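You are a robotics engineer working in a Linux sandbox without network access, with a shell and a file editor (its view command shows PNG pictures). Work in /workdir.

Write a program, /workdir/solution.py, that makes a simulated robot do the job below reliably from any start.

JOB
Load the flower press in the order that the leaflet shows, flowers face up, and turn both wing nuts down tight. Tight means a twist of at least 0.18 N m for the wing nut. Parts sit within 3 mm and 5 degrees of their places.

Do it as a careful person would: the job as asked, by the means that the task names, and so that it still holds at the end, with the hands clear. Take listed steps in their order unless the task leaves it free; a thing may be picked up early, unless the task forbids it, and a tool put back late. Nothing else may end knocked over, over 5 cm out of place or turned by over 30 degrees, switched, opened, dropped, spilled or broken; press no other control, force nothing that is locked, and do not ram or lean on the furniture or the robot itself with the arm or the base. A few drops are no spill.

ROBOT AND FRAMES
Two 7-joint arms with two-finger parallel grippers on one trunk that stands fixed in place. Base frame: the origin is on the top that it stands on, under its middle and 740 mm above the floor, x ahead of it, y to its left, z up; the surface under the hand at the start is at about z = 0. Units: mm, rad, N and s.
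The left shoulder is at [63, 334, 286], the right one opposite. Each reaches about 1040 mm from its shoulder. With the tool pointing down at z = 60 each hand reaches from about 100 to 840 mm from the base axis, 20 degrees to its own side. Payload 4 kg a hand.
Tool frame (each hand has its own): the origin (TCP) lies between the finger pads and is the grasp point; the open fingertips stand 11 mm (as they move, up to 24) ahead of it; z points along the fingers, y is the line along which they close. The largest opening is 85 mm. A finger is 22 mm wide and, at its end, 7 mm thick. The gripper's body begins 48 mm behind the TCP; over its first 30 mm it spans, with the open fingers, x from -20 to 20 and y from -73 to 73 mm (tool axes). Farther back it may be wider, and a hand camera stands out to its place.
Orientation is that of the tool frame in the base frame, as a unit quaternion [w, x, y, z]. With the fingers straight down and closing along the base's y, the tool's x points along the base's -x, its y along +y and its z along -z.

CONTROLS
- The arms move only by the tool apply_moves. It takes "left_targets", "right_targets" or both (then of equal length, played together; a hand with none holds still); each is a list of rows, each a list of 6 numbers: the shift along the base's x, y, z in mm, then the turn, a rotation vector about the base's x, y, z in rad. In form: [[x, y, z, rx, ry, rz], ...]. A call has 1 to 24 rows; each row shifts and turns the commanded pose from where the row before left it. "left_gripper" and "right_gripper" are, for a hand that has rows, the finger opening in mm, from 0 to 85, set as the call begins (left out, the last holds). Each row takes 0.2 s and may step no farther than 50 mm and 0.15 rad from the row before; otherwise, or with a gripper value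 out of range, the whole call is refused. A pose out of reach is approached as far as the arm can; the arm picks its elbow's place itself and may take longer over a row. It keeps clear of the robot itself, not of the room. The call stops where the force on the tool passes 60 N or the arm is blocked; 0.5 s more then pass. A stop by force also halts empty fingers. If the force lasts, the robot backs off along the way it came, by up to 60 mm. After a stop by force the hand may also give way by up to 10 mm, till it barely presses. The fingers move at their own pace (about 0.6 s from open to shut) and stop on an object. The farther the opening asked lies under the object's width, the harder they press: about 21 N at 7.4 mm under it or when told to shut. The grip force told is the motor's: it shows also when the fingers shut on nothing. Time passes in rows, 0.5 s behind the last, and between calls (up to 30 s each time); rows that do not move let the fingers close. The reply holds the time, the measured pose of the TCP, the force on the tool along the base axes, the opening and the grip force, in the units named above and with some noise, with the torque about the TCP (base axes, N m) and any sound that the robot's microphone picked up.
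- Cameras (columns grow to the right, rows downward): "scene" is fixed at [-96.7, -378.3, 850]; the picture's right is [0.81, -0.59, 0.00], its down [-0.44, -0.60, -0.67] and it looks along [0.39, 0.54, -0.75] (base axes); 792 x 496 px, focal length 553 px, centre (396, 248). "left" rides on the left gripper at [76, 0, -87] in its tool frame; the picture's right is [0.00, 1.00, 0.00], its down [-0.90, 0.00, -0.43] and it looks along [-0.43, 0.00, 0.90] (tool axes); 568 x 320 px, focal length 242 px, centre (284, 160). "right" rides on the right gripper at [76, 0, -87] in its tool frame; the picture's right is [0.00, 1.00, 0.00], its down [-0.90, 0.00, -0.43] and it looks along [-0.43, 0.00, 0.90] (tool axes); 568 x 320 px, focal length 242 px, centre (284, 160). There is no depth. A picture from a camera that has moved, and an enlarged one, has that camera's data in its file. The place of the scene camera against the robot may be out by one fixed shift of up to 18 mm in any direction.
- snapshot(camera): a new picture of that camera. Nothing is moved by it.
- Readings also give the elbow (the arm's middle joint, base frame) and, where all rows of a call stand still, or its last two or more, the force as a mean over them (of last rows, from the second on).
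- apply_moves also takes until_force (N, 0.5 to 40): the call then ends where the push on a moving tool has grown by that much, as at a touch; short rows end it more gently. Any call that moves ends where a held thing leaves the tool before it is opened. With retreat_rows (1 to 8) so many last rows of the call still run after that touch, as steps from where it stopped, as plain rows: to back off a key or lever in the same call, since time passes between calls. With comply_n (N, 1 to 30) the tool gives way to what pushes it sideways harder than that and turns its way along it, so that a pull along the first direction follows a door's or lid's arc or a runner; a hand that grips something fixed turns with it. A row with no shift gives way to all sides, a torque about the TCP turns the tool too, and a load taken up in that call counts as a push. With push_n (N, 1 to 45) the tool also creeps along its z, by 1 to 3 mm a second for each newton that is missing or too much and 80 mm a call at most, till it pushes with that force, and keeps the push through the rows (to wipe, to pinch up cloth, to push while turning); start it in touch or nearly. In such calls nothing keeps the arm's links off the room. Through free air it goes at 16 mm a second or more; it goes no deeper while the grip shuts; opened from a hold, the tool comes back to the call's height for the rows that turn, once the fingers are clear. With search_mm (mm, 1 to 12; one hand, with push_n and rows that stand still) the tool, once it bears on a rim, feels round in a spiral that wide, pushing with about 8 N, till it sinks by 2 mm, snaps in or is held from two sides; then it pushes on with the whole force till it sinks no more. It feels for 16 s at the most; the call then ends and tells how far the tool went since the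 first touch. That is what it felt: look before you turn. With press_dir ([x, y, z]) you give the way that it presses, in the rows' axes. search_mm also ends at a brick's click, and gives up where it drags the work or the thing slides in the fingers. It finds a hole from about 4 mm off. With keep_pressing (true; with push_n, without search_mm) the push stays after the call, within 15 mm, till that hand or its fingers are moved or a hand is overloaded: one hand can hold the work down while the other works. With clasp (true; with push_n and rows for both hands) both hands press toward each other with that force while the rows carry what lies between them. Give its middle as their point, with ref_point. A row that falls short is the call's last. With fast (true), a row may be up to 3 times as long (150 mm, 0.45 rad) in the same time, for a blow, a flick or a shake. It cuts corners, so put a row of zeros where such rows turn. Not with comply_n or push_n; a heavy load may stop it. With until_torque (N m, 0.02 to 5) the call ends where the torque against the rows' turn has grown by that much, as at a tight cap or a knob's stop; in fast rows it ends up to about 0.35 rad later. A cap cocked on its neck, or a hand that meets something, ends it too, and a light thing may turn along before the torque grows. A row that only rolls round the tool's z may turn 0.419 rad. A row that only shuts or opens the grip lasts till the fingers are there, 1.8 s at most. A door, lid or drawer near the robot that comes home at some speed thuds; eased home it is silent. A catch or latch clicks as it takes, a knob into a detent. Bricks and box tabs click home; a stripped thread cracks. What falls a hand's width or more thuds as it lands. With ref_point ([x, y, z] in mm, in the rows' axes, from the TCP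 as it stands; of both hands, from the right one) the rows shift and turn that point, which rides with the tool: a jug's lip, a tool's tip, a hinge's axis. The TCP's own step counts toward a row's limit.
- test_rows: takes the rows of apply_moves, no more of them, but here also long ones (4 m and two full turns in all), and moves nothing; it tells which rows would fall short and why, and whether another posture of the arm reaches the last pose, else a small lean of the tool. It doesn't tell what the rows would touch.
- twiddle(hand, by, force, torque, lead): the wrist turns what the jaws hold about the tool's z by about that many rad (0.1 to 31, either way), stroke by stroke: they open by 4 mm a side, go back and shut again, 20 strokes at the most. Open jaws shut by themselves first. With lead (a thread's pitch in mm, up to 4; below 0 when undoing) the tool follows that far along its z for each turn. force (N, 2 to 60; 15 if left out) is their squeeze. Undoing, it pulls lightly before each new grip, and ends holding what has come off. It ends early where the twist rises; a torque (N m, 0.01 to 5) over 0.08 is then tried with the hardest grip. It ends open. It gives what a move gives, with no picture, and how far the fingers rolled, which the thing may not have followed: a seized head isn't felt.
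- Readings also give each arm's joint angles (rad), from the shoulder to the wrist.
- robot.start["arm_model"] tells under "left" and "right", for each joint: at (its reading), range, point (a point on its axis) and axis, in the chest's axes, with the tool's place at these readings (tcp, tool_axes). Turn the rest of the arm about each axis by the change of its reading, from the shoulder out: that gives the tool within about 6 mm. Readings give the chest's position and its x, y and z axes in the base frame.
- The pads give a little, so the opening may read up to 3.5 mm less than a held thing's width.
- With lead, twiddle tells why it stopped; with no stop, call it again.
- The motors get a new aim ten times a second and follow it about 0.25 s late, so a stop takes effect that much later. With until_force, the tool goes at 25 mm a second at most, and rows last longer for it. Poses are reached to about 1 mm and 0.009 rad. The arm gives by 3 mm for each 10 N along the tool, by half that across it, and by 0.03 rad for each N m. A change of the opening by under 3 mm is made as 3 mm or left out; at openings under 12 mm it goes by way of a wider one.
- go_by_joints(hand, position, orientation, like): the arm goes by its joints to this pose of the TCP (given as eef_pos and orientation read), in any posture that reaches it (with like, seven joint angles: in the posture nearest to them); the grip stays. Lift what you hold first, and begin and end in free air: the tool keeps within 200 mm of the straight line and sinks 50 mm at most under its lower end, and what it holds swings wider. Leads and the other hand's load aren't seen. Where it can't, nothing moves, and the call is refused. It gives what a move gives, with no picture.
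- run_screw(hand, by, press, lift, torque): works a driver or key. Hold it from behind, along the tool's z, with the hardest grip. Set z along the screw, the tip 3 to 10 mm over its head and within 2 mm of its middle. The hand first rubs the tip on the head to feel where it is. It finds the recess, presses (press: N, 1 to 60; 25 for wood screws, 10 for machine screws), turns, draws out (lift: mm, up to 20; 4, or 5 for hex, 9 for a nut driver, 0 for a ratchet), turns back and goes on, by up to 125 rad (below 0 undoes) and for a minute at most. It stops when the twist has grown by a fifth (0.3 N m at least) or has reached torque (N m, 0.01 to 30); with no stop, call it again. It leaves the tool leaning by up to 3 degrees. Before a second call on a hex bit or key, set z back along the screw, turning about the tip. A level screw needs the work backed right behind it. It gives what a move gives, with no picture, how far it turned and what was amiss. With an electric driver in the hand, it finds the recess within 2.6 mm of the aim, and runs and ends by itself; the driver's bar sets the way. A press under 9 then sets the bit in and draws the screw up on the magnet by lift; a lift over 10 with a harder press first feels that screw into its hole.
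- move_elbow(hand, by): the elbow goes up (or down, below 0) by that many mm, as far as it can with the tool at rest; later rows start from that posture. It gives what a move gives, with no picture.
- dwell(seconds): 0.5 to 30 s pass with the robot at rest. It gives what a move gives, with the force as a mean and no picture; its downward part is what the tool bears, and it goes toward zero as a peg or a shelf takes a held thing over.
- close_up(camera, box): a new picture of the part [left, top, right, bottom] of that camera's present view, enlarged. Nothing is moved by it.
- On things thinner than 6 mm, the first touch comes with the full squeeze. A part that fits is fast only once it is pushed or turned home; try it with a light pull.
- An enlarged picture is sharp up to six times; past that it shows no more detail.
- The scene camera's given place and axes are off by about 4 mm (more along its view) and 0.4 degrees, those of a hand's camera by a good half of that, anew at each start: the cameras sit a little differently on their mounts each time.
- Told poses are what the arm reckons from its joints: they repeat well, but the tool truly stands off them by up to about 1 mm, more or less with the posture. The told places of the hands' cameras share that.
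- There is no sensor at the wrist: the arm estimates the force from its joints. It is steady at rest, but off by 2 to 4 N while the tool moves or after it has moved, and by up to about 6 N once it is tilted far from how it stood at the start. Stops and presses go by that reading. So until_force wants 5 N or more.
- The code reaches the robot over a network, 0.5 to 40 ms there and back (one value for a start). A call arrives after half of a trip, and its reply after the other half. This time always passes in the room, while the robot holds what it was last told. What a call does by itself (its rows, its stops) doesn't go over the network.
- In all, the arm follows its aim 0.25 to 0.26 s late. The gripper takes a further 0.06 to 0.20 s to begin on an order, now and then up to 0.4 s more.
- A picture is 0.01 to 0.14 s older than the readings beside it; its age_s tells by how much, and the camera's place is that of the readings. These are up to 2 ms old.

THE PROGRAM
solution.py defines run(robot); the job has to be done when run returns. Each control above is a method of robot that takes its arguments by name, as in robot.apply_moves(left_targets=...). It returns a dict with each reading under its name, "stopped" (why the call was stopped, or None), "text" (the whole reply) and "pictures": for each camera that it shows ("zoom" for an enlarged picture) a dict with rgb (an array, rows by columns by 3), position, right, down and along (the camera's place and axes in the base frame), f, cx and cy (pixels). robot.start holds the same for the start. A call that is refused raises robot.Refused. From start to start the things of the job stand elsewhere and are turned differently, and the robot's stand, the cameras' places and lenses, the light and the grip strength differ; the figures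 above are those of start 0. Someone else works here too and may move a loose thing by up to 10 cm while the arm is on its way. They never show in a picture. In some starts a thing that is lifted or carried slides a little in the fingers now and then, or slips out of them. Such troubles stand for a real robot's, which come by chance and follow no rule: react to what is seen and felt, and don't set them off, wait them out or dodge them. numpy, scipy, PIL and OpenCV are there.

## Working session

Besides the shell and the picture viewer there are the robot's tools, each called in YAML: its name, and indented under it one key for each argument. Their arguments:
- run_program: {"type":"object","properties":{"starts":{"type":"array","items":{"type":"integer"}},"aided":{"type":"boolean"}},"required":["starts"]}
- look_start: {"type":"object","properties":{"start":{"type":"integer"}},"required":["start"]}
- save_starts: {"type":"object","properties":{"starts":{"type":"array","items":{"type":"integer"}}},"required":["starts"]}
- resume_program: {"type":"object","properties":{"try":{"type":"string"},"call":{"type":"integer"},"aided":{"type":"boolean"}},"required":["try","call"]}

Start 0 reads:
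clock: 0.0
left_eef_pos: [479.2, 404.0, 328.3]
left_orientation: [0.0, 0.0, 1.0, 0.0]
left_wrist_force: [0.0, 0.0, 0.0]
left_moment: [0.0, 0.0, 0.0]
left_opening: 85.1
left_grip_force: 0.1
left_joint angles: [0.644, 0.482, 1.306, 1.489, -0.464, 1.522, -2.487]
left_elbow: [226.0, 218.1, 655.9]
right_eef_pos: [445.9, -112.3, 286.0]
right_orientation: [0.001, 0.0, 1.0, 0.0]
right_wrist_force: [0.0, 0.0, 0.0]
right_moment: [0.0, 0.0, 0.0]
right_opening: 85.1
right_grip_force: 0.1
right_joint angles: [0.103, 0.405, -0.602, 1.496, 0.234, 1.312, 2.414]
right_elbow: [222.0, -320.0, 674.1]
chest position: [0.2, -0.1, 285.7]
chest axes: [[1.0, 0.0004, 0.0], [-0.0004, 1.0, 0.0], [0.0, 0.0, 1.0]]
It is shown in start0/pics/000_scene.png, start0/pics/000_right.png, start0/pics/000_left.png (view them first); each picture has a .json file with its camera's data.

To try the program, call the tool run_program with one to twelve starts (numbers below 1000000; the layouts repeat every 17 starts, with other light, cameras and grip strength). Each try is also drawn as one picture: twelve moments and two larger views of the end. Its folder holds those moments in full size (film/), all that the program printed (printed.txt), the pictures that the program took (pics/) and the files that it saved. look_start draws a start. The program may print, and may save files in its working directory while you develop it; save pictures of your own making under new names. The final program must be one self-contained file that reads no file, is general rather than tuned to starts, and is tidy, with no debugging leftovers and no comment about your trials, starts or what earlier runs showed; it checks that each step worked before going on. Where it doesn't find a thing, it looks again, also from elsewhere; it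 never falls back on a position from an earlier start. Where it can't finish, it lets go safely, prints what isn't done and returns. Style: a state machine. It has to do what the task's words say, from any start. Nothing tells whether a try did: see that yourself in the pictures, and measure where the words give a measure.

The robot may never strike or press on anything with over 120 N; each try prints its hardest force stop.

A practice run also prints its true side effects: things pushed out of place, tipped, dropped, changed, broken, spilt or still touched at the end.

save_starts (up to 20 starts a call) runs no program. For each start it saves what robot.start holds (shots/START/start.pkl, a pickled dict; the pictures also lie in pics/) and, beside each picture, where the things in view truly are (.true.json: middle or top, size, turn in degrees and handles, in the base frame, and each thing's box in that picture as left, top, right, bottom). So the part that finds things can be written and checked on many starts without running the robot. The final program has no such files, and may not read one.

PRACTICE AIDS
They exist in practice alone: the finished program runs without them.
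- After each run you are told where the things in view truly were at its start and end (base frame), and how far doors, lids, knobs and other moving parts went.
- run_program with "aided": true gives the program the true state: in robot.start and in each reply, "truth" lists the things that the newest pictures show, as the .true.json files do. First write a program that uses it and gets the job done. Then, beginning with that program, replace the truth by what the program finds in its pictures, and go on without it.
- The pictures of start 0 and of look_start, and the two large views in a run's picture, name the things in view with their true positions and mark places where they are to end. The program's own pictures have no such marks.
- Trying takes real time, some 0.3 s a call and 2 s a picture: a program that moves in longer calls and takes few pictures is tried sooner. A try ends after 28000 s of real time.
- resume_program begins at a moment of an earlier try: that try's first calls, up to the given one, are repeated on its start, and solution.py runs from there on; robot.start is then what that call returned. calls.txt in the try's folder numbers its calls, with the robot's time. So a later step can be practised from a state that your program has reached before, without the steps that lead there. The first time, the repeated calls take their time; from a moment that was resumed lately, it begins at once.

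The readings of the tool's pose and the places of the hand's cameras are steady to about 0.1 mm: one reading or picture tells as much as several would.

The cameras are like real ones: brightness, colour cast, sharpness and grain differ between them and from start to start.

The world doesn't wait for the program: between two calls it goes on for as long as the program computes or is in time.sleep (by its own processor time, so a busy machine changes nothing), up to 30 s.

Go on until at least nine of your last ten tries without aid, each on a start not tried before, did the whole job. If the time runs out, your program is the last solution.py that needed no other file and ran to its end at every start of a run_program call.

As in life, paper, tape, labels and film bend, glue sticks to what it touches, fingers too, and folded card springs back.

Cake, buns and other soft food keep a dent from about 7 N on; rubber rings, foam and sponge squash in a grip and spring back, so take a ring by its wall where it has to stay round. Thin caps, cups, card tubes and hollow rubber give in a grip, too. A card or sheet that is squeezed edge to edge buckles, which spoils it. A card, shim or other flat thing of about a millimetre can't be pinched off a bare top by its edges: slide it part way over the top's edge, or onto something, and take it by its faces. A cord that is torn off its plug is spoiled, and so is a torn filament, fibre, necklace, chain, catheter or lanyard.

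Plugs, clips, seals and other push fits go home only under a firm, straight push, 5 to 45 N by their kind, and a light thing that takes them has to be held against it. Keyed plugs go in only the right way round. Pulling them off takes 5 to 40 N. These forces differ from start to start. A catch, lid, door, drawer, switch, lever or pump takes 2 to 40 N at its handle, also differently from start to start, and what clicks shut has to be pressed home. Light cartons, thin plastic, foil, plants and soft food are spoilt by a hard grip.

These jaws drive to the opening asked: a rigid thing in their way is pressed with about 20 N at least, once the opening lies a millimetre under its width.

```bash
cd /workdir; ls -laR . | head -50; cat start0/pics/*.json; nproc; free -g; python3 -V
```

```text
.:
total 16
drwxr-xr-x  4 agent agent 4096 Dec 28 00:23 .
drwxr-xr-x 22 root  root  4096 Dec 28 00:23 ..
drwxr-xr-x  2 agent agent 4096 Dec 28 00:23 pics
drwxr-xr-x  3 agent agent 4096 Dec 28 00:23 start0

./pics:
total 8
drwxr-xr-x 2 agent agent 4096 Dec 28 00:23 .
drwxr-xr-x 4 agent agent 4096 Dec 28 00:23 ..

./start0:
total 12
drwxr-xr-x 3 agent agent 4096 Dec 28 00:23 .
drwxr-xr-x 4 agent agent 4096 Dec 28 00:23 ..
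drwxr-xr-x 2 agent agent 4096 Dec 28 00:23 pics

./start0/pics:
total 1172
drwxr-xr-x 2 agent agent   4096 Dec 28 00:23 .
drwxr-xr-x 3 agent agent   4096 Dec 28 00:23 ..
-rw-r--r-- 1 agent agent    192 Jan  1  1970 000_left.json
-rw-r--r-- 1 agent agent 212923 Jan  1  1970 000_left.png
-rw-r--r-- 1 agent agent    192 Jan  1  1970 000_right.json
-rw-r--r-- 1 agent agent 294761 Jan  1  1970 000_right.png
-rw-r--r-- 1 agent agent    194 Jan  1  1970 000_scene.json
-rw-r--r-- 1 agent agent 669282 Jan  1  1970 000_scene.png
{"position": [404.3, 402.9, 415.5], "right": [0.0003, 1.0, 0.0014], "down": [0.9021, -0.0008, 0.4314], "along": [0.4314, 0.0011, -0.9021], "f": 242.5, "cx": 284.0, "cy": 160.0, "age_s": 0.021}{"position": [370.2, -111.8, 372.5], "right": [0.0009, 1.0, 0.002], "down": [0.9023, -0.0017, 0.4313], "along": [0.4313, 0.0014, -0.9023], "f": 242.5, "cx": 284.0, "cy": 160.0, "age_s": 0.029}{"position": [-96.7, -378.3, 850.0], "right": [0.8093, -0.5874, 0.0], "down": [-0.4383, -0.6039, -0.6657], "along": [0.391, 0.5387, -0.7462], "f": 553.2, "cx": 396.0, "cy": 248.0, "age_s": 0.03}2
               total        used        free      shared  buff/cache   available
Mem:               3           0           3           0           0           3
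Swap:              0           0           0
Python 3.13.15
```

View /workdir/start0/pics/000_scene.png

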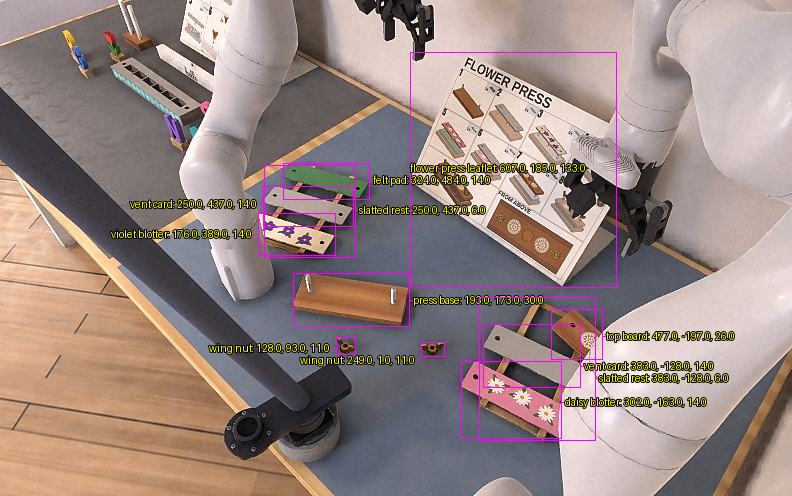

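View /workdir/start0/pics/000_right.png

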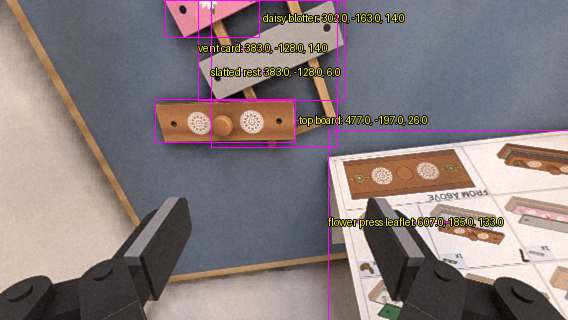

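View /workdir/start0/pics/000_left.png

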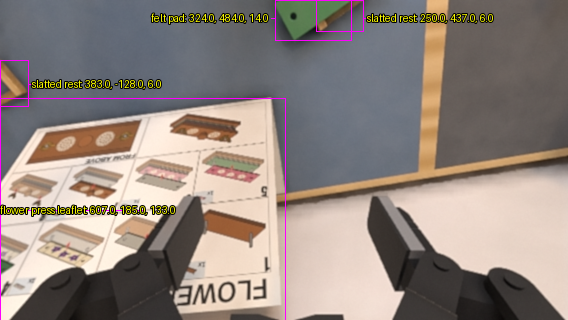

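save_starts:
  starts: [0,1,2,3,4,5,6,7,8,9,10,11,12,13,14,15,16]

```text
shots/0: start.pkl, pics/000_scene.true.json, pics/000_right.true.json, pics/000_left.true.json
shots/1: start.pkl, pics/000_scene.true.json, pics/000_right.true.json, pics/000_left.true.json
shots/2: start.pkl, pics/000_scene.true.json, pics/000_right.true.json, pics/000_left.true.json
shots/3: start.pkl, pics/000_scene.true.json, pics/000_right.true.json, pics/000_left.true.json
shots/4: start.pkl, pics/000_scene.true.json, pics/000_right.true.json, pics/000_left.true.json
shots/5: start.pkl, pics/000_scene.true.json, pics/000_right.true.json, pics/000_left.true.json
shots/6: start.pkl, pics/000_scene.true.json, pics/000_right.true.json, pics/000_left.true.json
shots/7: start.pkl, pics/000_scene.true.json, pics/000_right.true.json, pics/000_left.true.json
shots/8: start.pkl, pics/000_scene.true.json, pics/000_right.true.json, pics/000_left.true.json
shots/9: start.pkl, pics/000_scene.true.json, pics/000_right.true.json, pics/000_left.true.json
shots/10: start.pkl, pics/000_scene.true.json, pics/000_right.true.json, pics/000_left.true.json
shots/11: start.pkl, pics/000_scene.true.json, pics/000_right.true.json, pics/000_left.true.json
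shots/12: start.pkl, pics/000_scene.true.json, pics/000_right.true.json, pics/000_left.true.json
shots/13: start.pkl, pics/000_scene.true.json, pics/000_right.true.json, pics/000_left.true.json
shots/14: start.pkl, pics/000_scene.true.json, pics/000_right.true.json, pics/000_left.true.json
shots/15: start.pkl, pics/000_scene.true.json, pics/000_right.true.json, pics/000_left.true.json
shots/16: start.pkl, pics/000_scene.true.json, pics/000_right.true.json, pics/000_left.true.json
```

```bash
cd /workdir; ls -R shots/0; cat shots/0/pics/000_scene.true.json; echo; python3 -c "
import pickle
s=pickle.load(open('shots/0/start.pkl','rb'))
for k,v in s.items():
    if k=='pictures':
        for c,p in v.items(): print(c,{a:(b.shape if hasattr(b,'shape') else b) for a,b in p.items()})
    else: print(k,repr(v))
"; pip list 2>/dev/null
```

```text
shots/0:
pics
start.pkl

shots/0/pics:
000_left.json
000_left.png
000_left.true.json
000_right.json
000_right.png
000_right.true.json
000_scene.json
000_scene.png
000_scene.true.json
{"time_s": 0.0, "things": [{"name": "press base", "centre": [193.0, 173.0, 30.0], "size": [204.0, 80.0, 59.0], "yaw": 134.0, "tilt": 0, "foot_top_z": [0.0, 59.0], "box": [293, 273, 409, 326]}, {"name": "vent card", "centre": [383.0, -128.0, 14.0], "size": [190.0, 54.0, 4.0], "yaw": -67.0, "tilt": 0, "foot_top_z": [12.0, 16.0], "box": [483, 324, 580, 387]}, {"name": "violet blotter", "centre": [176.0, 389.0, 14.0], "size": [190.0, 54.0, 4.0], "yaw": -58.0, "tilt": 0, "foot_top_z": [12.0, 16.0], "box": [258, 213, 335, 255]}, {"name": "felt pad", "centre": [324.0, 484.0, 14.0], "size": [190.0, 54.0, 4.0], "yaw": -58.0, "tilt": 0, "foot_top_z": [12.0, 16.0], "box": [283, 163, 369, 199]}, {"name": "daisy blotter", "centre": [302.0, -163.0, 14.0], "size": [190.0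, 54.0, 4.0], "yaw": -67.0, "tilt": 0, "foot_top_z": [12.0, 16.0], "box": [461, 361, 561, 438]}, {"name": "vent card", "centre": [250.0, 437.0, 14.0], "size": [190.0, 54.0, 4.0], "yaw": -58.0, "tilt": 0, "foot_top_z": [12.0, 16.0], "box": [263, 186, 353, 226]}, {"name": "top board", "centre": [477.0, -197.0, 26.0], "size": [204.0, 58.0, 34.0], "yaw": -87.0, "tilt": 5, "foot_top_z": [0.0, 51.0], "box": [551, 309, 602, 359]}, {"name": "wing nut", "centre": [128.0, 93.0, 11.0], "size": [39.0, 21.0, 21.0], "yaw": -70.0, "tilt": 0, "foot_top_z": [0.0, 21.0], "box": [336, 337, 355, 354]}, {"name": "wing nut", "centre": [249.0, 1.0, 11.0], "size": [39.0, 21.0, 21.0], "yaw": -29.0, "tilt": 0, "foot_top_z": [0.0, 21.0], "box": [421, 342, 444, 356]}, {"name": "slatted rest", "centre": [383.0, -128.0, 6.0], "size": [112.0, 250.0, 12.0], "yaw": -67.0, "tilt": 0, "foot_top_z": [0.0, 12.0], "box": [479, 297, 595, 440]}, {"name": "flower press leaflet", "centre": [607.0, 185.0, 133.0], "size": [420.0, 193.0, 265.0], "yaw": -82.0, "tilt": 0, "foot_top_z": [0.0, 265.0], "box": [410, 52, 616, 287]}, {"name": "slatted rest", "centre": [250.0, 437.0, 6.0], "size": [112.0, 250.0, 12.0], "yaw": -58.0, "tilt": 0, "foot_top_z": [0.0, 12.0], "box": [264, 165, 355, 257]}]}
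stopped None
text 'clock: 0.0\nleft_eef_pos: [479.2, 404.0, 328.3]\nleft_orientation: [0.0, 0.0, 1.0, 0.0]\nleft_wrist_force: [0.0, 0.0, 0.0]\nleft_moment: [0.0, 0.0, 0.0]\nleft_opening: 85.1\nleft_grip_force: 0.1\nleft_joint angles: [0.644, 0.482, 1.306, 1.489, -0.464, 1.522, -2.487]\nleft_elbow: [226.0, 218.1, 655.9]\nright_eef_pos: [445.9, -112.3, 286.0]\nright_orientation: [0.001, 0.0, 1.0, 0.0]\nright_wrist_force: [0.0, 0.0, 0.0]\nright_moment: [0.0, 0.0, 0.0]\nright_opening: 85.1\nright_grip_force: 0.1\nright_joint angles: [0.103, 0.405, -0.602, 1.496, 0.234, 1.312, 2.414]\nright_elbow: [222.0, -320.0, 674.1]\nchest position: [0.2, -0.1, 285.7]\nchest axes: [[1.0, 0.0004, 0.0], [-0.0004, 1.0, 0.0], [0.0, 0.0, 1.0]]'
clock 0.0
left_eef_pos [479.2, 404.0, 328.3]
left_orientation [0.0, 0.0, 1.0, 0.0]
left_wrist_force [0.0, 0.0, 0.0]
left_moment [0.0, 0.0, 0.0]
left_opening 85.1
left_grip_force 0.1
left_joint angles [0.644, 0.482, 1.306, 1.489, -0.464, 1.522, -2.487]
left_elbow [226.0, 218.1, 655.9]
right_eef_pos [445.9, -112.3, 286.0]
right_orientation [0.001, 0.0, 1.0, 0.0]
right_wrist_force [0.0, 0.0, 0.0]
right_moment [0.0, 0.0, 0.0]
right_opening 85.1
right_grip_force 0.1
right_joint angles [0.103, 0.405, -0.602, 1.496, 0.234, 1.312, 2.414]
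right_elbow [222.0, -320.0, 674.1]
chest position [0.2, -0.1, 285.7]
chest axes [[1.0, 0.0004, 0.0], [-0.0004, 1.0, 0.0], [0.0, 0.0, 1.0]]
scene {'position': (3,), 'right': (3,), 'down': (3,), 'along': (3,), 'f': 553.2, 'cx': 396.0, 'cy': 248.0, 'age_s': 0.03, 'rgb': (496, 792, 3)}
right {'position': (3,), 'right': (3,), 'down': (3,), 'along': (3,), 'f': 242.5, 'cx': 284.0, 'cy': 160.0, 'age_s': 0.029, 'rgb': (320, 568, 3)}
left {'position': (3,), 'right': (3,), 'down': (3,), 'along': (3,), 'f': 242.5, 'cx': 284.0, 'cy': 160.0, 'age_s': 0.021, 'rgb': (320, 568, 3)}
arm_model {'left': {'at': [0.6435, 0.48189, 1.30498, 1.48877, -0.46496, 1.52158, -2.48797], 'range': [[-3.05433, 3.05433], [-2.19911, 2.19911], [-3.05433, 3.05433], [0.03491, 2.53073], [-3.05433, 3.05433], [-2.04204, 2.04204], [-3.05433, 3.05433]], 'point': [[60.0, 330.0, -128.3], [63.2, 334.3, 0.0], [145.0, 280.9, 186.5], [226.4, 217.8, 370.0], [395.0, 339.8, 357.0], [479.1, 404.0, 351.9], [479.4, 403.8, 184.4]], 'axis': [[0.0, 0.0, -1.0], [0.6, 0.8, 0.0], [0.3707, -0.2781, 0.8861], [-0.5264, 0.7232, 0.4472], [0.793, 0.6073, -0.0487], [-0.6081, 0.7939, -0.0007], [0.0008, -0.0003, -1.0]], 'slides': [False, False, False, False, False, False, False], 'tcp': [479.5, 403.7, 42.4], 'tool_axes': [[-1.0, 0.0, -0.0008], [0.0, 1.0, -0.0003], [0.0008, -0.0003, -1.0]]}, 'right': {'at': [0.10315, 0.40527, -0.60214, 1.49505, 0.23335, 1.31231, 2.41414], 'range': [[-3.05433, 3.05433], [-2.19911, 2.19911], [-3.05433, 3.05433], [0.03491, 2.53073], [-3.05433, 3.05433], [-2.04204, 2.04204], [-3.05433, 3.05433]], 'point': [[60.0, -330.0, -128.3], [60.6, -335.3, 0.0], [143.7, -333.2, 193.4], [222.4, -319.7, 388.1], [369.2, -180.9, 336.5], [445.6, -112.7, 309.6], [445.7, -112.5, 142.1]], 'axis': [[0.0, 0.0, 1.0], [-0.1029, 0.9947,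 0.0], [-0.3921, -0.0406, -0.919], [-0.6025, 0.7662, 0.2233], [-0.7228, -0.6425, 0.2544], [-0.6645, 0.7473, -0.0004], [-0.0013, -0.0005, 1.0]], 'slides': [False, False, False, False, False, False, False], 'tcp': [445.9, -112.4, 0.1], 'tool_axes': [[-1.0, 0.0006, -0.0013], [0.0006, 1.0, 0.0005], [0.0013, 0.0005, -1.0]]}}
```

```bash
cd /workdir; mkdir -p w; python3 -c "
import cv2,numpy as np,json,pickle
ims=[]
for i in range(17):
    s=pickle.load(open(f'shots/{i}/start.pkl','rb'))
    im=s['pictures']['scene']['rgb'][:,:,::-1].copy()
    cv2.putText(im,str(i),(10,30),0,1,(0,0,255),2)
    ims.append(im)
    p=s['pictures']['scene']
    print(i,im.shape,p['position'],p['along'],p['f'],s['left_eef_pos'],s['right_eef_pos'],s['chest position'], s['pictures']['left']['f'],s['pictures']['left']['rgb'].shape)
ims.append(ims[0]*0);ims.append(ims[0]*0);ims.append(ims[0]*0)
for k in range(5):
    g=ims[4*k:4*k+4]
    cv2.imwrite(f'w/m{k}.png',np.vstack([np.hstack(g[:2]),np.hstack(g[2:])]))
for i in range(17):
    print('---',i)
    d={}
    for c in ['scene','left','right']:
        for t in json.load(open(f'shots/{i}/pics/000_{c}.true.json'))['things']:
            d[(t['name'],tuple(t['centre']))]=t
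    for k in sorted(d): t=d[k]; print('  ',t['name'],t['centre'],t['size'],t['yaw'],t['tilt'],t['foot_top_z'])
"
```

```text
0 (496, 792, 3) [ -96.7 -378.3  850. ] [ 0.391   0.5387 -0.7462] 553.2 [479.2, 404.0, 328.3] [445.9, -112.3, 286.0] [0.2, -0.1, 285.7] 242.5 (320, 568, 3)
1 (496, 792, 3) [ 112.5   18.1 1058. ] [ 0.1601  0.047  -0.986 ] 681.4 [484.8, 245.4, 242.8] [441.2, -129.9, 336.6] [-0.0, -0.0, 285.9] 242.5 (320, 568, 3)
2 (496, 792, 3) [-301.5  632.8 1128.9] [ 0.4508 -0.4027 -0.7966] 674.0 [379.1, 261.4, 324.1] [449.2, -98.1, 243.7] [-0.0, 0.0, 285.9] 242.5 (320, 568, 3)
3 (496, 792, 3) [  85.   -10.3 1044.7] [ 0.2167  0.0431 -0.9753] 681.4 [424.4, 176.1, 249.1] [422.8, -181.1, 264.0] [0.0, -0.1, 285.8] 242.5 (320, 568, 3)
4 (496, 792, 3) [-39.6  71.1 981.1] [ 0.3002 -0.115  -0.9469] 481.9 [456.2, 57.3, 247.3] [479.2, -404.5, 301.8] [0.2, -0.0, 285.9] 242.5 (320, 568, 3)
5 (496, 792, 3) [   6.7  -35.8 1043.1] [ 0.2108  0.1826 -0.9603] 551.6 [540.6, 451.2, 273.4] [375.2, -26.5, 313.5] [-0.1, 0.1, 285.8] 242.5 (320, 568, 3)
6 (496, 792, 3) [  41.5  315.  1027.3] [ 0.1998 -0.3152 -0.9278] 584.6 [494.7, 298.2, 291.2] [438.5, -138.5, 256.1] [-0.1, -0.1, 285.8] 242.5 (320, 568, 3)
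7 (496, 792, 3) [  39.7  -90.4 1040.4] [ 0.2384  0.1298 -0.9624] 681.4 [419.4, 188.6, 262.6] [482.2, -251.7, 302.7] [0.0, -0.0, 285.7] 242.5 (320, 568, 3)
8 (496, 792, 3) [-155.3   81.8 1343.8] [ 0.3283 -0.0826 -0.941 ] 681.4 [537.8, 77.3, 332.2] [465.7, -419.6, 321.9] [-0.1, 0.1, 285.9] 242.5 (320, 568, 3)
9 (496, 792, 3) [-944.8 1072.3 1543.2] [ 0.5782 -0.4788 -0.6606] 681.4 [414.2, 199.5, 314.8] [409.9, -207.9, 346.3] [0.1, -0.3, 285.9] 242.5 (320, 568, 3)
10 (496, 792, 3) [  49.    77.3 1029.4] [ 0.2012  0.0539 -0.9781] 580.3 [496.9, 509.2, 245.4] [376.2, -18.0, 263.0] [0.1, 0.0, 285.9] 242.5 (320, 568, 3)
11 (496, 792, 3) [ 44.  -95.7 995.5] [ 0.2819  0.0973 -0.9545] 681.4 [455.3, 67.4, 262.5] [348.8, -299.6, 348.2] [-0.2, 0.1, 285.8] 242.5 (320, 568, 3)
12 (496, 792, 3) [  27.8   13.6 1057.9] [ 0.2781  0.076  -0.9575] 670.1 [478.0, 260.3, 307.7] [449.5, -97.2, 308.1] [-0.0, 0.1, 285.8] 242.5 (320, 568, 3)
13 (496, 792, 3) [ -88.    26.7 1029.4] [ 0.323   0.0173 -0.9462] 574.2 [482.7, 250.5, 289.3] [438.6, -139.6, 344.7] [-0.2, -0.1, 285.7] 242.5 (320, 568, 3)
14 (496, 792, 3) [  66.6  -63.9 1041.9] [ 0.1051  0.1563 -0.9821] 451.6 [446.3, 309.9, 279.4] [456.7, -54.4, 279.7] [0.1, -0.0, 286.1] 242.5 (320, 568, 3)
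15 (496, 792, 3) [ -23.6  113.5 1007.6] [ 0.2508 -0.026  -0.9677] 511.1 [394.9, 235.9, 344.2] [449.5, -95.1, 245.3] [0.0, 0.0, 285.9] 242.5 (320, 568, 3)
16 (496, 792, 3) [ 107.6   36.7 1043.8] [ 0.1137  0.1344 -0.9844] 480.1 [457.7, 386.5, 281.3] [456.6, -53.5, 255.3] [0.1, -0.0, 285.7] 242.5 (320, 568, 3)
--- 0
   daisy blotter [302.0, -163.0, 14.0] [190.0, 54.0, 4.0] -67.0 0 [12.0, 16.0]
   felt pad [324.0, 484.0, 14.0] [190.0, 54.0, 4.0] -58.0 0 [12.0, 16.0]
   flower press leaflet [607.0, 185.0, 133.0] [420.0, 193.0, 265.0] -82.0 0 [0.0, 265.0]
   press base [193.0, 173.0, 30.0] [204.0, 80.0, 59.0] 134.0 0 [0.0, 59.0]
   slatted rest [250.0, 437.0, 6.0] [112.0, 250.0, 12.0] -58.0 0 [0.0, 12.0]
   slatted rest [383.0, -128.0, 6.0] [112.0, 250.0, 12.0] -67.0 0 [0.0, 12.0]
   top board [477.0, -197.0, 26.0] [204.0, 58.0, 34.0] -87.0 5 [0.0, 51.0]
   vent card [250.0, 437.0, 14.0] [190.0, 54.0, 4.0] -58.0 0 [12.0, 16.0]
   vent card [383.0, -128.0, 14.0] [190.0, 54.0, 4.0] -67.0 0 [12.0, 16.0]
   violet blotter [176.0, 389.0, 14.0] [190.0, 54.0, 4.0] -58.0 0 [12.0, 16.0]
   wing nut [128.0, 93.0, 11.0] [39.0, 21.0, 21.0] -70.0 0 [0.0, 21.0]
   wing nut [249.0, 1.0, 11.0] [39.0, 21.0, 21.0] -29.0 0 [0.0, 21.0]
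--- 1
   daisy blotter [341.0, -202.0, 14.0] [190.0, 54.0, 4.0] -82.0 0 [12.0, 16.0]
   felt pad [403.0, 407.0, 14.0] [190.0, 54.0, 4.0] -78.0 0 [12.0, 16.0]
   flower press leaflet [615.0, 129.0, 133.0] [420.0, 193.0, 265.0] -79.0 0 [0.0, 265.0]
   press base [341.0, 76.0, 30.0] [204.0, 80.0, 59.0] -79.0 0 [0.0, 59.0]
   slatted rest [317.0, 389.0, 6.0] [112.0, 250.0, 12.0] -78.0 0 [0.0, 12.0]
   slatted rest [428.0, -191.0, 6.0] [112.0, 250.0, 12.0] -82.0 0 [0.0, 12.0]
   top board [565.0, -227.0, 28.0] [204.0, 58.0, 34.0] -62.0 11 [0.0, 56.0]
   vent card [317.0, 389.0, 14.0] [190.0, 54.0, 4.0] -78.0 0 [12.0, 16.0]
   vent card [428.0, -191.0, 14.0] [190.0, 54.0, 4.0] -82.0 0 [12.0, 16.0]
   violet blotter [231.0, 371.0, 14.0] [190.0, 54.0, 4.0] -78.0 0 [12.0, 16.0]
   wing nut [179.0, 150.0, 11.0] [39.0, 21.0, 21.0] 164.0 0 [0.0, 21.0]
   wing nut [277.0, -60.0, 11.0] [39.0, 21.0, 21.0] -40.0 0 [0.0, 21.0]
--- 2
   daisy blotter [336.0, -123.0, 14.0] [190.0, 54.0, 4.0] -84.0 0 [12.0, 16.0]
   felt pad [341.0, 484.0, 14.0] [190.0, 54.0, 4.0] -62.0 0 [12.0, 16.0]
   flower press leaflet [615.0, 199.0, 133.0] [420.0, 193.0, 265.0] -79.0 0 [0.0, 265.0]
   press base [341.0, 146.0, 30.0] [204.0, 80.0, 59.0] -79.0 0 [0.0, 59.0]
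   slatted rest [264.0, 442.0, 6.0] [112.0, 250.0, 12.0] -62.0 0 [0.0, 12.0]
   slatted rest [424.0, -114.0, 6.0] [112.0, 250.0, 12.0] -84.0 0 [0.0, 12.0]
   top board [560.0, -105.0, 25.0] [204.0, 58.0, 34.0] 130.0 5 [0.0, 50.0]
   vent card [264.0, 442.0, 14.0] [190.0, 54.0, 4.0] -62.0 0 [12.0, 16.0]
   vent card [424.0, -114.0, 14.0] [190.0, 54.0, 4.0] -84.0 0 [12.0, 16.0]
   violet blotter [186.0, 400.0, 14.0] [190.0, 54.0, 4.0] -62.0 0 [12.0, 16.0]
   wing nut [182.0, 83.0, 11.0] [39.0, 21.0, 21.0] 151.0 0 [0.0, 21.0]
   wing nut [214.0, -16.0, 11.0] [39.0, 21.0, 21.0] 72.0 0 [0.0, 21.0]
--- 3
   daisy blotter [357.0, -200.0, 14.0] [190.0, 54.0, 4.0] -93.0 0 [12.0, 16.0]
   felt pad [396.0, 390.0, 14.0] [190.0, 54.0, 4.0] -85.0 0 [12.0, 16.0]
   flower press leaflet [615.0, 129.0, 133.0] [420.0, 193.0, 265.0] -79.0 0 [0.0, 265.0]
   press base [328.0, 64.0, 30.0] [204.0, 80.0, 59.0] -85.0 0 [0.0, 59.0]
   slatted rest [308.0, 382.0, 6.0] [112.0, 250.0, 12.0] -85.0 0 [0.0, 12.0]
   slatted rest [445.0, -205.0, 6.0] [112.0, 250.0, 12.0] -93.0 0 [0.0, 12.0]
   top board [536.0, -301.0, 26.0] [204.0, 58.0, 34.0] 58.0 5 [0.0, 52.0]
   vent card [308.0, 382.0, 14.0] [190.0, 54.0, 4.0] -85.0 0 [12.0, 16.0]
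   vent card [445.0, -205.0, 14.0] [190.0, 54.0, 4.0] -93.0 0 [12.0, 16.0]
   violet blotter [220.0, 375.0, 14.0] [190.0, 54.0, 4.0] -85.0 0 [12.0, 16.0]
   wing nut [125.0, -65.0, 11.0] [39.0, 21.0, 21.0] -105.0 0 [0.0, 21.0]
   wing nut [143.0, 146.0, 11.0] [39.0, 21.0, 21.0] 176.0 0 [0.0, 21.0]
--- 4
   daisy blotter [347.0, -378.0, 14.0] [190.0, 54.0, 4.0] -60.0 0 [12.0, 16.0]
   felt pad [331.0, 284.0, 14.0] [190.0, 54.0, 4.0] -60.0 0 [12.0, 16.0]
   flower press leaflet [650.0, 23.0, 133.0] [420.0, 193.0, 265.0] -79.0 0 [0.0, 265.0]
   press base [377.0, -30.0, 30.0] [204.0, 80.0, 59.0] -79.0 0 [0.0, 59.0]
   slatted rest [254.0, 240.0, 6.0] [112.0, 250.0, 12.0] -60.0 0 [0.0, 12.0]
   slatted rest [423.0, -334.0, 6.0] [112.0, 250.0, 12.0] -60.0 0 [0.0, 12.0]
   top board [475.0, -272.0, 29.0] [204.0, 58.0, 34.0] 134.0 0 [12.0, 46.0]
   vent card [254.0, 240.0, 14.0] [190.0, 54.0, 4.0] -60.0 0 [12.0, 16.0]
   vent card [423.0, -334.0, 14.0] [190.0, 54.0, 4.0] -60.0 0 [12.0, 16.0]
   violet blotter [178.0, 197.0, 14.0] [190.0, 54.0, 4.0] -60.0 0 [12.0, 16.0]
   wing nut [230.0, -144.0, 11.0] [39.0, 21.0, 21.0] 113.0 0 [0.0, 21.0]
   wing nut [296.0, -221.0, 11.0] [39.0, 21.0, 21.0] 47.0 0 [0.0, 21.0]
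--- 5
   daisy blotter [313.0, -145.0, 14.0] [190.0, 54.0, 4.0] -84.0 0 [12.0, 16.0]
   felt pad [374.0, 453.0, 14.0] [190.0, 54.0, 4.0] -91.0 0 [12.0, 16.0]
   flower press leaflet [615.0, 200.0, 133.0] [420.0, 193.0, 265.0] -79.0 0 [0.0, 265.0]
   press base [323.0, 128.0, 30.0] [204.0, 80.0, 59.0] -81.0 0 [0.0, 59.0]
   slatted rest [286.0, 455.0, 6.0] [112.0, 250.0, 12.0] -91.0 0 [0.0, 12.0]
   slatted rest [401.0, -136.0, 6.0] [112.0, 250.0, 12.0] -84.0 0 [0.0, 12.0]
   top board [541.0, -203.0, 27.0] [204.0, 58.0, 34.0] 110.0 5 [0.0, 53.0]
   vent card [286.0, 455.0, 14.0] [190.0, 54.0, 4.0] -91.0 0 [12.0, 16.0]
   vent card [401.0, -136.0, 14.0] [190.0, 54.0, 4.0] -84.0 0 [12.0, 16.0]
   violet blotter [198.0, 458.0, 14.0] [190.0, 54.0, 4.0] -91.0 0 [12.0, 16.0]
   wing nut [172.0, 102.0, 11.0] [39.0, 21.0, 21.0] 116.0 0 [0.0, 21.0]
   wing nut [184.0, 194.0, 11.0] [39.0, 21.0, 21.0] -169.0 0 [0.0, 21.0]
--- 6
   daisy blotter [169.0, -199.0, 14.0] [190.0, 54.0, 4.0] -79.0 0 [12.0, 16.0]
   felt pad [421.0, 405.0, 14.0] [190.0, 54.0, 4.0] -80.0 0 [12.0, 16.0]
   flower press leaflet [615.0, 129.0, 133.0] [420.0, 193.0, 265.0] -79.0 0 [0.0, 265.0]
   press base [341.0, 76.0, 30.0] [204.0, 80.0, 59.0] -79.0 0 [0.0, 59.0]
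   slatted rest [255.0, -182.0, 6.0] [112.0, 250.0, 12.0] -79.0 0 [0.0, 12.0]
   slatted rest [334.0, 389.0, 6.0] [112.0, 250.0, 12.0] -80.0 0 [0.0, 12.0]
   top board [350.0, -239.0, 27.0] [204.0, 58.0, 34.0] 99.0 6 [0.0, 55.0]
   vent card [255.0, -182.0, 14.0] [190.0, 54.0, 4.0] -79.0 0 [12.0, 16.0]
   vent card [334.0, 389.0, 14.0] [190.0, 54.0, 4.0] -80.0 0 [12.0, 16.0]
   violet blotter [247.0, 374.0, 14.0] [190.0, 54.0, 4.0] -80.0 0 [12.0, 16.0]
   wing nut [177.0, 121.0, 11.0] [39.0, 21.0, 21.0] -67.0 0 [0.0, 21.0]
   wing nut [202.0, -9.0, 11.0] [39.0, 21.0, 21.0] 82.0 0 [0.0, 21.0]
--- 7
   daisy blotter [269.0, -260.0, 14.0] [190.0, 54.0, 4.0] -76.0 0 [12.0, 16.0]
   felt pad [420.0, 422.0, 14.0] [190.0, 54.0, 4.0] -66.0 0 [12.0, 16.0]
   flower press leaflet [615.0, 129.0, 133.0] [420.0, 193.0, 265.0] -79.0 0 [0.0, 265.0]
   press base [341.0, 76.0, 30.0] [204.0, 80.0, 59.0] -79.0 0 [0.0, 59.0]
   slatted rest [339.0, 386.0, 6.0] [112.0, 250.0, 12.0] -66.0 0 [0.0, 12.0]
   slatted rest [355.0, -239.0, 6.0] [112.0, 250.0, 12.0] -76.0 0 [0.0, 12.0]
   top board [479.0, -209.0, 29.0] [204.0, 58.0, 34.0] -33.0 8 [0.0, 57.0]
   vent card [339.0, 386.0, 14.0] [190.0, 54.0, 4.0] -66.0 0 [12.0, 16.0]
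   vent card [355.0, -239.0, 14.0] [190.0, 54.0, 4.0] -76.0 0 [12.0, 16.0]
   violet blotter [259.0, 350.0, 14.0] [190.0, 54.0, 4.0] -66.0 0 [12.0, 16.0]
   wing nut [182.0, 152.0, 11.0] [39.0, 21.0, 21.0] 27.0 0 [0.0, 21.0]
   wing nut [211.0, -46.0, 11.0] [39.0, 21.0, 21.0] 123.0 0 [0.0, 21.0]
--- 8
   daisy blotter [333.0, -363.0, 14.0] [190.0, 54.0, 4.0] -69.0 0 [12.0, 16.0]
   felt pad [331.0, 305.0, 14.0] [190.0, 54.0, 4.0] -58.0 0 [12.0, 16.0]
   flower press leaflet [650.0, 23.0, 133.0] [420.0, 193.0, 265.0] -79.0 0 [0.0, 265.0]
   press base [377.0, -30.0, 30.0] [204.0, 80.0, 59.0] -79.0 0 [0.0, 59.0]
   slatted rest [415.0, -331.0, 6.0] [112.0, 250.0, 12.0] -69.0 0 [0.0, 12.0]
   top board [521.0, -323.0, 29.0] [204.0, 58.0, 34.0] 105.0 0 [12.0, 46.0]
   vent card [257.0, 258.0, 14.0] [190.0, 54.0, 4.0] -58.0 0 [12.0, 16.0]
   vent card [415.0, -331.0, 14.0] [190.0, 54.0, 4.0] -69.0 0 [12.0, 16.0]
   violet blotter [183.0, 211.0, 14.0] [190.0, 54.0, 4.0] -58.0 0 [12.0, 16.0]
   wing nut [202.0, 38.0, 11.0] [39.0, 21.0, 21.0] 134.0 0 [0.0, 21.0]
   wing nut [266.0, -133.0, 11.0] [39.0, 21.0, 21.0] 12.0 0 [0.0, 21.0]
--- 9
   daisy blotter [320.0, -231.0, 14.0] [190.0, 54.0, 4.0] -74.0 0 [12.0, 16.0]
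   felt pad [402.0, 418.0, 14.0] [190.0, 54.0, 4.0] -67.0 0 [12.0, 16.0]
   flower press leaflet [615.0, 129.0, 133.0] [420.0, 193.0, 265.0] -79.0 0 [0.0, 265.0]
   press base [341.0, 76.0, 30.0] [204.0, 80.0, 59.0] -79.0 0 [0.0, 59.0]
   slatted rest [321.0, 384.0, 6.0] [112.0, 250.0, 12.0] -67.0 0 [0.0, 12.0]
   slatted rest [405.0, -208.0, 6.0] [112.0, 250.0, 12.0] -74.0 0 [0.0, 12.0]
   top board [492.0, -260.0, 27.0] [204.0, 58.0, 34.0] -82.0 6 [0.0, 55.0]
   vent card [321.0, 384.0, 14.0] [190.0, 54.0, 4.0] -67.0 0 [12.0, 16.0]
   vent card [405.0, -208.0, 14.0] [190.0, 54.0, 4.0] -74.0 0 [12.0, 16.0]
   violet blotter [240.0, 350.0, 14.0] [190.0, 54.0, 4.0] -67.0 0 [12.0, 16.0]
   wing nut [160.0, -36.0, 11.0] [39.0, 21.0, 21.0] 153.0 0 [0.0, 21.0]
   wing nut [216.0, -63.0, 11.0] [39.0, 21.0, 21.0] -88.0 0 [0.0, 21.0]
--- 10
   daisy blotter [272.0, -177.0, 14.0] [190.0, 54.0, 4.0] -79.0 0 [12.0, 16.0]
   felt pad [359.0, 482.0, 14.0] [190.0, 54.0, 4.0] -69.0 0 [12.0, 16.0]
   flower press leaflet [615.0, 200.0, 133.0] [420.0, 193.0, 265.0] -79.0 0 [0.0, 265.0]
   press base [341.0, 146.0, 30.0] [204.0, 80.0, 59.0] -79.0 0 [0.0, 59.0]
   slatted rest [277.0, 450.0, 6.0] [112.0, 250.0, 12.0] -69.0 0 [0.0, 12.0]
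   slatted rest [358.0, -161.0, 6.0] [112.0, 250.0, 12.0] -79.0 0 [0.0, 12.0]
   top board [432.0, -149.0, 29.0] [204.0, 58.0, 34.0] -84.0 0 [12.0, 46.0]
   vent card [277.0, 450.0, 14.0] [190.0, 54.0, 4.0] -69.0 0 [12.0, 16.0]
   vent card [358.0, -161.0, 14.0] [190.0, 54.0, 4.0] -79.0 0 [12.0, 16.0]
   violet blotter [195.0, 419.0, 14.0] [190.0, 54.0, 4.0] -69.0 0 [12.0, 16.0]
   wing nut [127.0, 187.0, 11.0] [39.0, 21.0, 21.0] 49.0 0 [0.0, 21.0]
   wing nut [146.0, -15.0, 11.0] [39.0, 21.0, 21.0] 17.0 0 [0.0, 21.0]
   wooden bird [295.0, 800.0, 22.0] [55.0, 22.0, 44.0] -67.0 0 [0.0, 45.0]
--- 11
   daisy blotter [320.0, -296.0, 14.0] [190.0, 54.0, 4.0] -76.0 0 [12.0, 16.0]
   felt pad [373.0, 301.0, 14.0] [190.0, 54.0, 4.0] -63.0 0 [12.0, 16.0]
   flower press leaflet [615.0, 58.0, 133.0] [420.0, 193.0, 265.0] -79.0 0 [0.0, 265.0]
   press base [299.0, -19.0, 30.0] [204.0, 80.0, 59.0] -65.0 0 [0.0, 59.0]
   slatted rest [294.0, 261.0, 6.0] [112.0, 250.0, 12.0] -63.0 0 [0.0, 12.0]
   slatted rest [406.0, -274.0, 6.0] [112.0, 250.0, 12.0] -76.0 0 [0.0, 12.0]
   top board [491.0, -253.0, 29.0] [204.0, 58.0, 34.0] -76.0 0 [12.0, 46.0]
   vent card [294.0, 261.0, 14.0] [190.0, 54.0, 4.0] -63.0 0 [12.0, 16.0]
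   vent card [406.0, -274.0, 14.0] [190.0, 54.0, 4.0] -76.0 0 [12.0, 16.0]
   violet blotter [215.0, 222.0, 14.0] [190.0, 54.0, 4.0] -63.0 0 [12.0, 16.0]
   wing nut [156.0, -65.0, 11.0] [39.0, 21.0, 21.0] -50.0 0 [0.0, 21.0]
   wing nut [174.0, 127.0, 11.0] [39.0, 21.0, 21.0] 102.0 0 [0.0, 21.0]
--- 12
   daisy blotter [361.0, -148.0, 14.0] [190.0, 54.0, 4.0] -87.0 0 [12.0, 16.0]
   felt pad [356.0, 441.0, 14.0] [190.0, 54.0, 4.0] -72.0 0 [12.0, 16.0]
   flower press leaflet [615.0, 199.0, 133.0] [420.0, 193.0, 265.0] -79.0 0 [0.0, 265.0]
   press base [341.0, 146.0, 30.0] [204.0, 80.0, 59.0] -79.0 0 [0.0, 59.0]
   slatted rest [272.0, 414.0, 6.0] [112.0, 250.0, 12.0] -72.0 0 [0.0, 12.0]
   slatted rest [449.0, -144.0, 6.0] [112.0, 250.0, 12.0] -87.0 0 [0.0, 12.0]
   top board [585.0, -224.0, 25.0] [204.0, 58.0, 34.0] -17.0 8 [0.0, 50.0]
   vent card [272.0, 414.0, 14.0] [190.0, 54.0, 4.0] -72.0 0 [12.0, 16.0]
   vent card [448.0, -144.0, 14.0] [190.0, 54.0, 4.0] -89.0 0 [12.0, 16.0]
   violet blotter [188.0, 386.0, 14.0] [190.0, 54.0, 4.0] -72.0 0 [12.0, 16.0]
   wing nut [121.0, 46.0, 11.0] [39.0, 21.0, 21.0] 155.0 0 [0.0, 21.0]
   wing nut [182.0, 66.0, 11.0] [39.0, 21.0, 21.0] -28.0 0 [0.0, 21.0]
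--- 13
   daisy blotter [164.0, -222.0, 14.0] [190.0, 54.0, 4.0] -85.0 0 [12.0, 16.0]
   felt pad [405.0, 382.0, 14.0] [190.0, 54.0, 4.0] -90.0 0 [12.0, 16.0]
   flower press leaflet [615.0, 129.0, 133.0] [420.0, 193.0, 265.0] -79.0 0 [0.0, 265.0]
   press base [341.0, 76.0, 30.0] [204.0, 80.0, 59.0] -79.0 0 [0.0, 59.0]
   slatted rest [252.0, -215.0, 6.0] [112.0, 250.0, 12.0] -85.0 0 [0.0, 12.0]
   slatted rest [317.0, 382.0, 6.0] [112.0, 250.0, 12.0] -90.0 0 [0.0, 12.0]
   top board [350.0, -303.0, 26.0] [204.0, 58.0, 34.0] -78.0 5 [0.0, 51.0]
   vent card [252.0, -215.0, 14.0] [190.0, 54.0, 4.0] -85.0 0 [12.0, 16.0]
   vent card [317.0, 382.0, 14.0] [190.0, 54.0, 4.0] -90.0 0 [12.0, 16.0]
   violet blotter [229.0, 381.0, 14.0] [190.0, 54.0, 4.0] -90.0 0 [12.0, 16.0]
   wing nut [125.0, 79.0, 11.0] [39.0, 21.0, 21.0] 40.0 0 [0.0, 21.0]
   wing nut [185.0, 222.0, 11.0] [39.0, 21.0, 21.0] -6.0 0 [0.0, 21.0]
--- 14
   daisy blotter [224.0, -184.0, 14.0] [190.0, 54.0, 4.0] -72.0 0 [12.0, 16.0]
   felt pad [362.0, 477.0, 14.0] [190.0, 54.0, 4.0] -72.0 0 [12.0, 16.0]
   flower press leaflet [615.0, 199.0, 133.0] [420.0, 193.0, 265.0] -79.0 0 [0.0, 265.0]
   press base [341.0, 146.0, 30.0] [204.0, 80.0, 59.0] -79.0 0 [0.0, 59.0]
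   slatted rest [278.0, 450.0, 6.0] [112.0, 250.0, 12.0] -72.0 0 [0.0, 12.0]
   slatted rest [308.0, -157.0, 6.0] [112.0, 250.0, 12.0] -72.0 0 [0.0, 12.0]
   top board [379.0, -155.0, 29.0] [204.0, 58.0, 34.0] 107.0 0 [12.0, 46.0]
   vent card [278.0, 450.0, 14.0] [190.0, 54.0, 4.0] -72.0 0 [12.0, 16.0]
   vent card [308.0, -157.0, 14.0] [190.0, 54.0, 4.0] -72.0 0 [12.0, 16.0]
   violet blotter [195.0, 423.0, 14.0] [190.0, 54.0, 4.0] -72.0 0 [12.0, 16.0]
   wing nut [173.0, 74.0, 11.0] [39.0, 21.0, 21.0] 40.0 0 [0.0, 21.0]
   wing nut [238.0, 32.0, 11.0] [39.0, 21.0, 21.0] -95.0 0 [0.0, 21.0]
--- 15
   daisy blotter [286.0, -142.0, 14.0] [190.0, 54.0, 4.0] -100.0 0 [12.0, 16.0]
   felt pad [362.0, 474.0, 14.0] [190.0, 54.0, 4.0] -57.0 0 [12.0, 16.0]
   flower press leaflet [615.0, 200.0, 133.0] [420.0, 193.0, 265.0] -79.0 0 [0.0, 265.0]
   press base [124.0, 59.0, 30.0] [204.0, 80.0, 59.0] -41.0 0 [0.0, 59.0]
   slatted rest [288.0, 426.0, 6.0] [112.0, 250.0, 12.0] -57.0 0 [0.0, 12.0]
   slatted rest [373.0, -158.0, 6.0] [112.0, 250.0, 12.0] -100.0 0 [0.0, 12.0]
   top board [449.0, -168.0, 29.0] [204.0, 58.0, 34.0] 67.0 0 [12.0, 46.0]
   vent card [288.0, 426.0, 14.0] [190.0, 54.0, 4.0] -57.0 0 [12.0, 16.0]
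   vent card [372.0, -157.0, 14.0] [190.0, 54.0, 4.0] -101.0 0 [12.0, 16.0]
   violet blotter [214.0, 379.0, 14.0] [190.0, 54.0, 4.0] -57.0 0 [12.0, 16.0]
   wing nut [204.0, 125.0, 11.0] [39.0, 21.0, 21.0] 107.0 0 [0.0, 21.0]
   wing nut [264.0, 60.0, 11.0] [39.0, 21.0, 21.0] -39.0 0 [0.0, 21.0]
--- 16
   daisy blotter [340.0, -141.0, 14.0] [190.0, 54.0, 4.0] -76.0 0 [12.0, 16.0]
   felt pad [398.0, 445.0, 14.0] [190.0, 54.0, 4.0] -86.0 0 [12.0, 16.0]
   flower press leaflet [615.0, 200.0, 133.0] [420.0, 193.0, 265.0] -79.0 0 [0.0, 265.0]
   press base [333.0, 142.0, 30.0] [204.0, 80.0, 59.0] -84.0 0 [0.0, 59.0]
   slatted rest [311.0, 439.0, 6.0] [112.0, 250.0, 12.0] -86.0 0 [0.0, 12.0]
   slatted rest [425.0, -119.0, 6.0] [112.0, 250.0, 12.0] -76.0 0 [0.0, 12.0]
   top board [558.0, -115.0, 28.0] [204.0, 58.0, 34.0] -37.0 9 [0.0, 56.0]
   vent card [311.0, 439.0, 14.0] [190.0, 54.0, 4.0] -86.0 0 [12.0, 16.0]
   vent card [425.0, -119.0, 14.0] [190.0, 54.0, 4.0] -76.0 0 [12.0, 16.0]
   violet blotter [223.0, 433.0, 14.0] [190.0, 54.0, 4.0] -86.0 0 [12.0, 16.0]
   wing nut [147.0, 133.0, 11.0] [39.0, 21.0, 21.0] 38.0 0 [0.0, 21.0]
   wing nut [192.0, -44.0, 11.0] [39.0, 21.0, 21.0] -172.0 0 [0.0, 21.0]
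```

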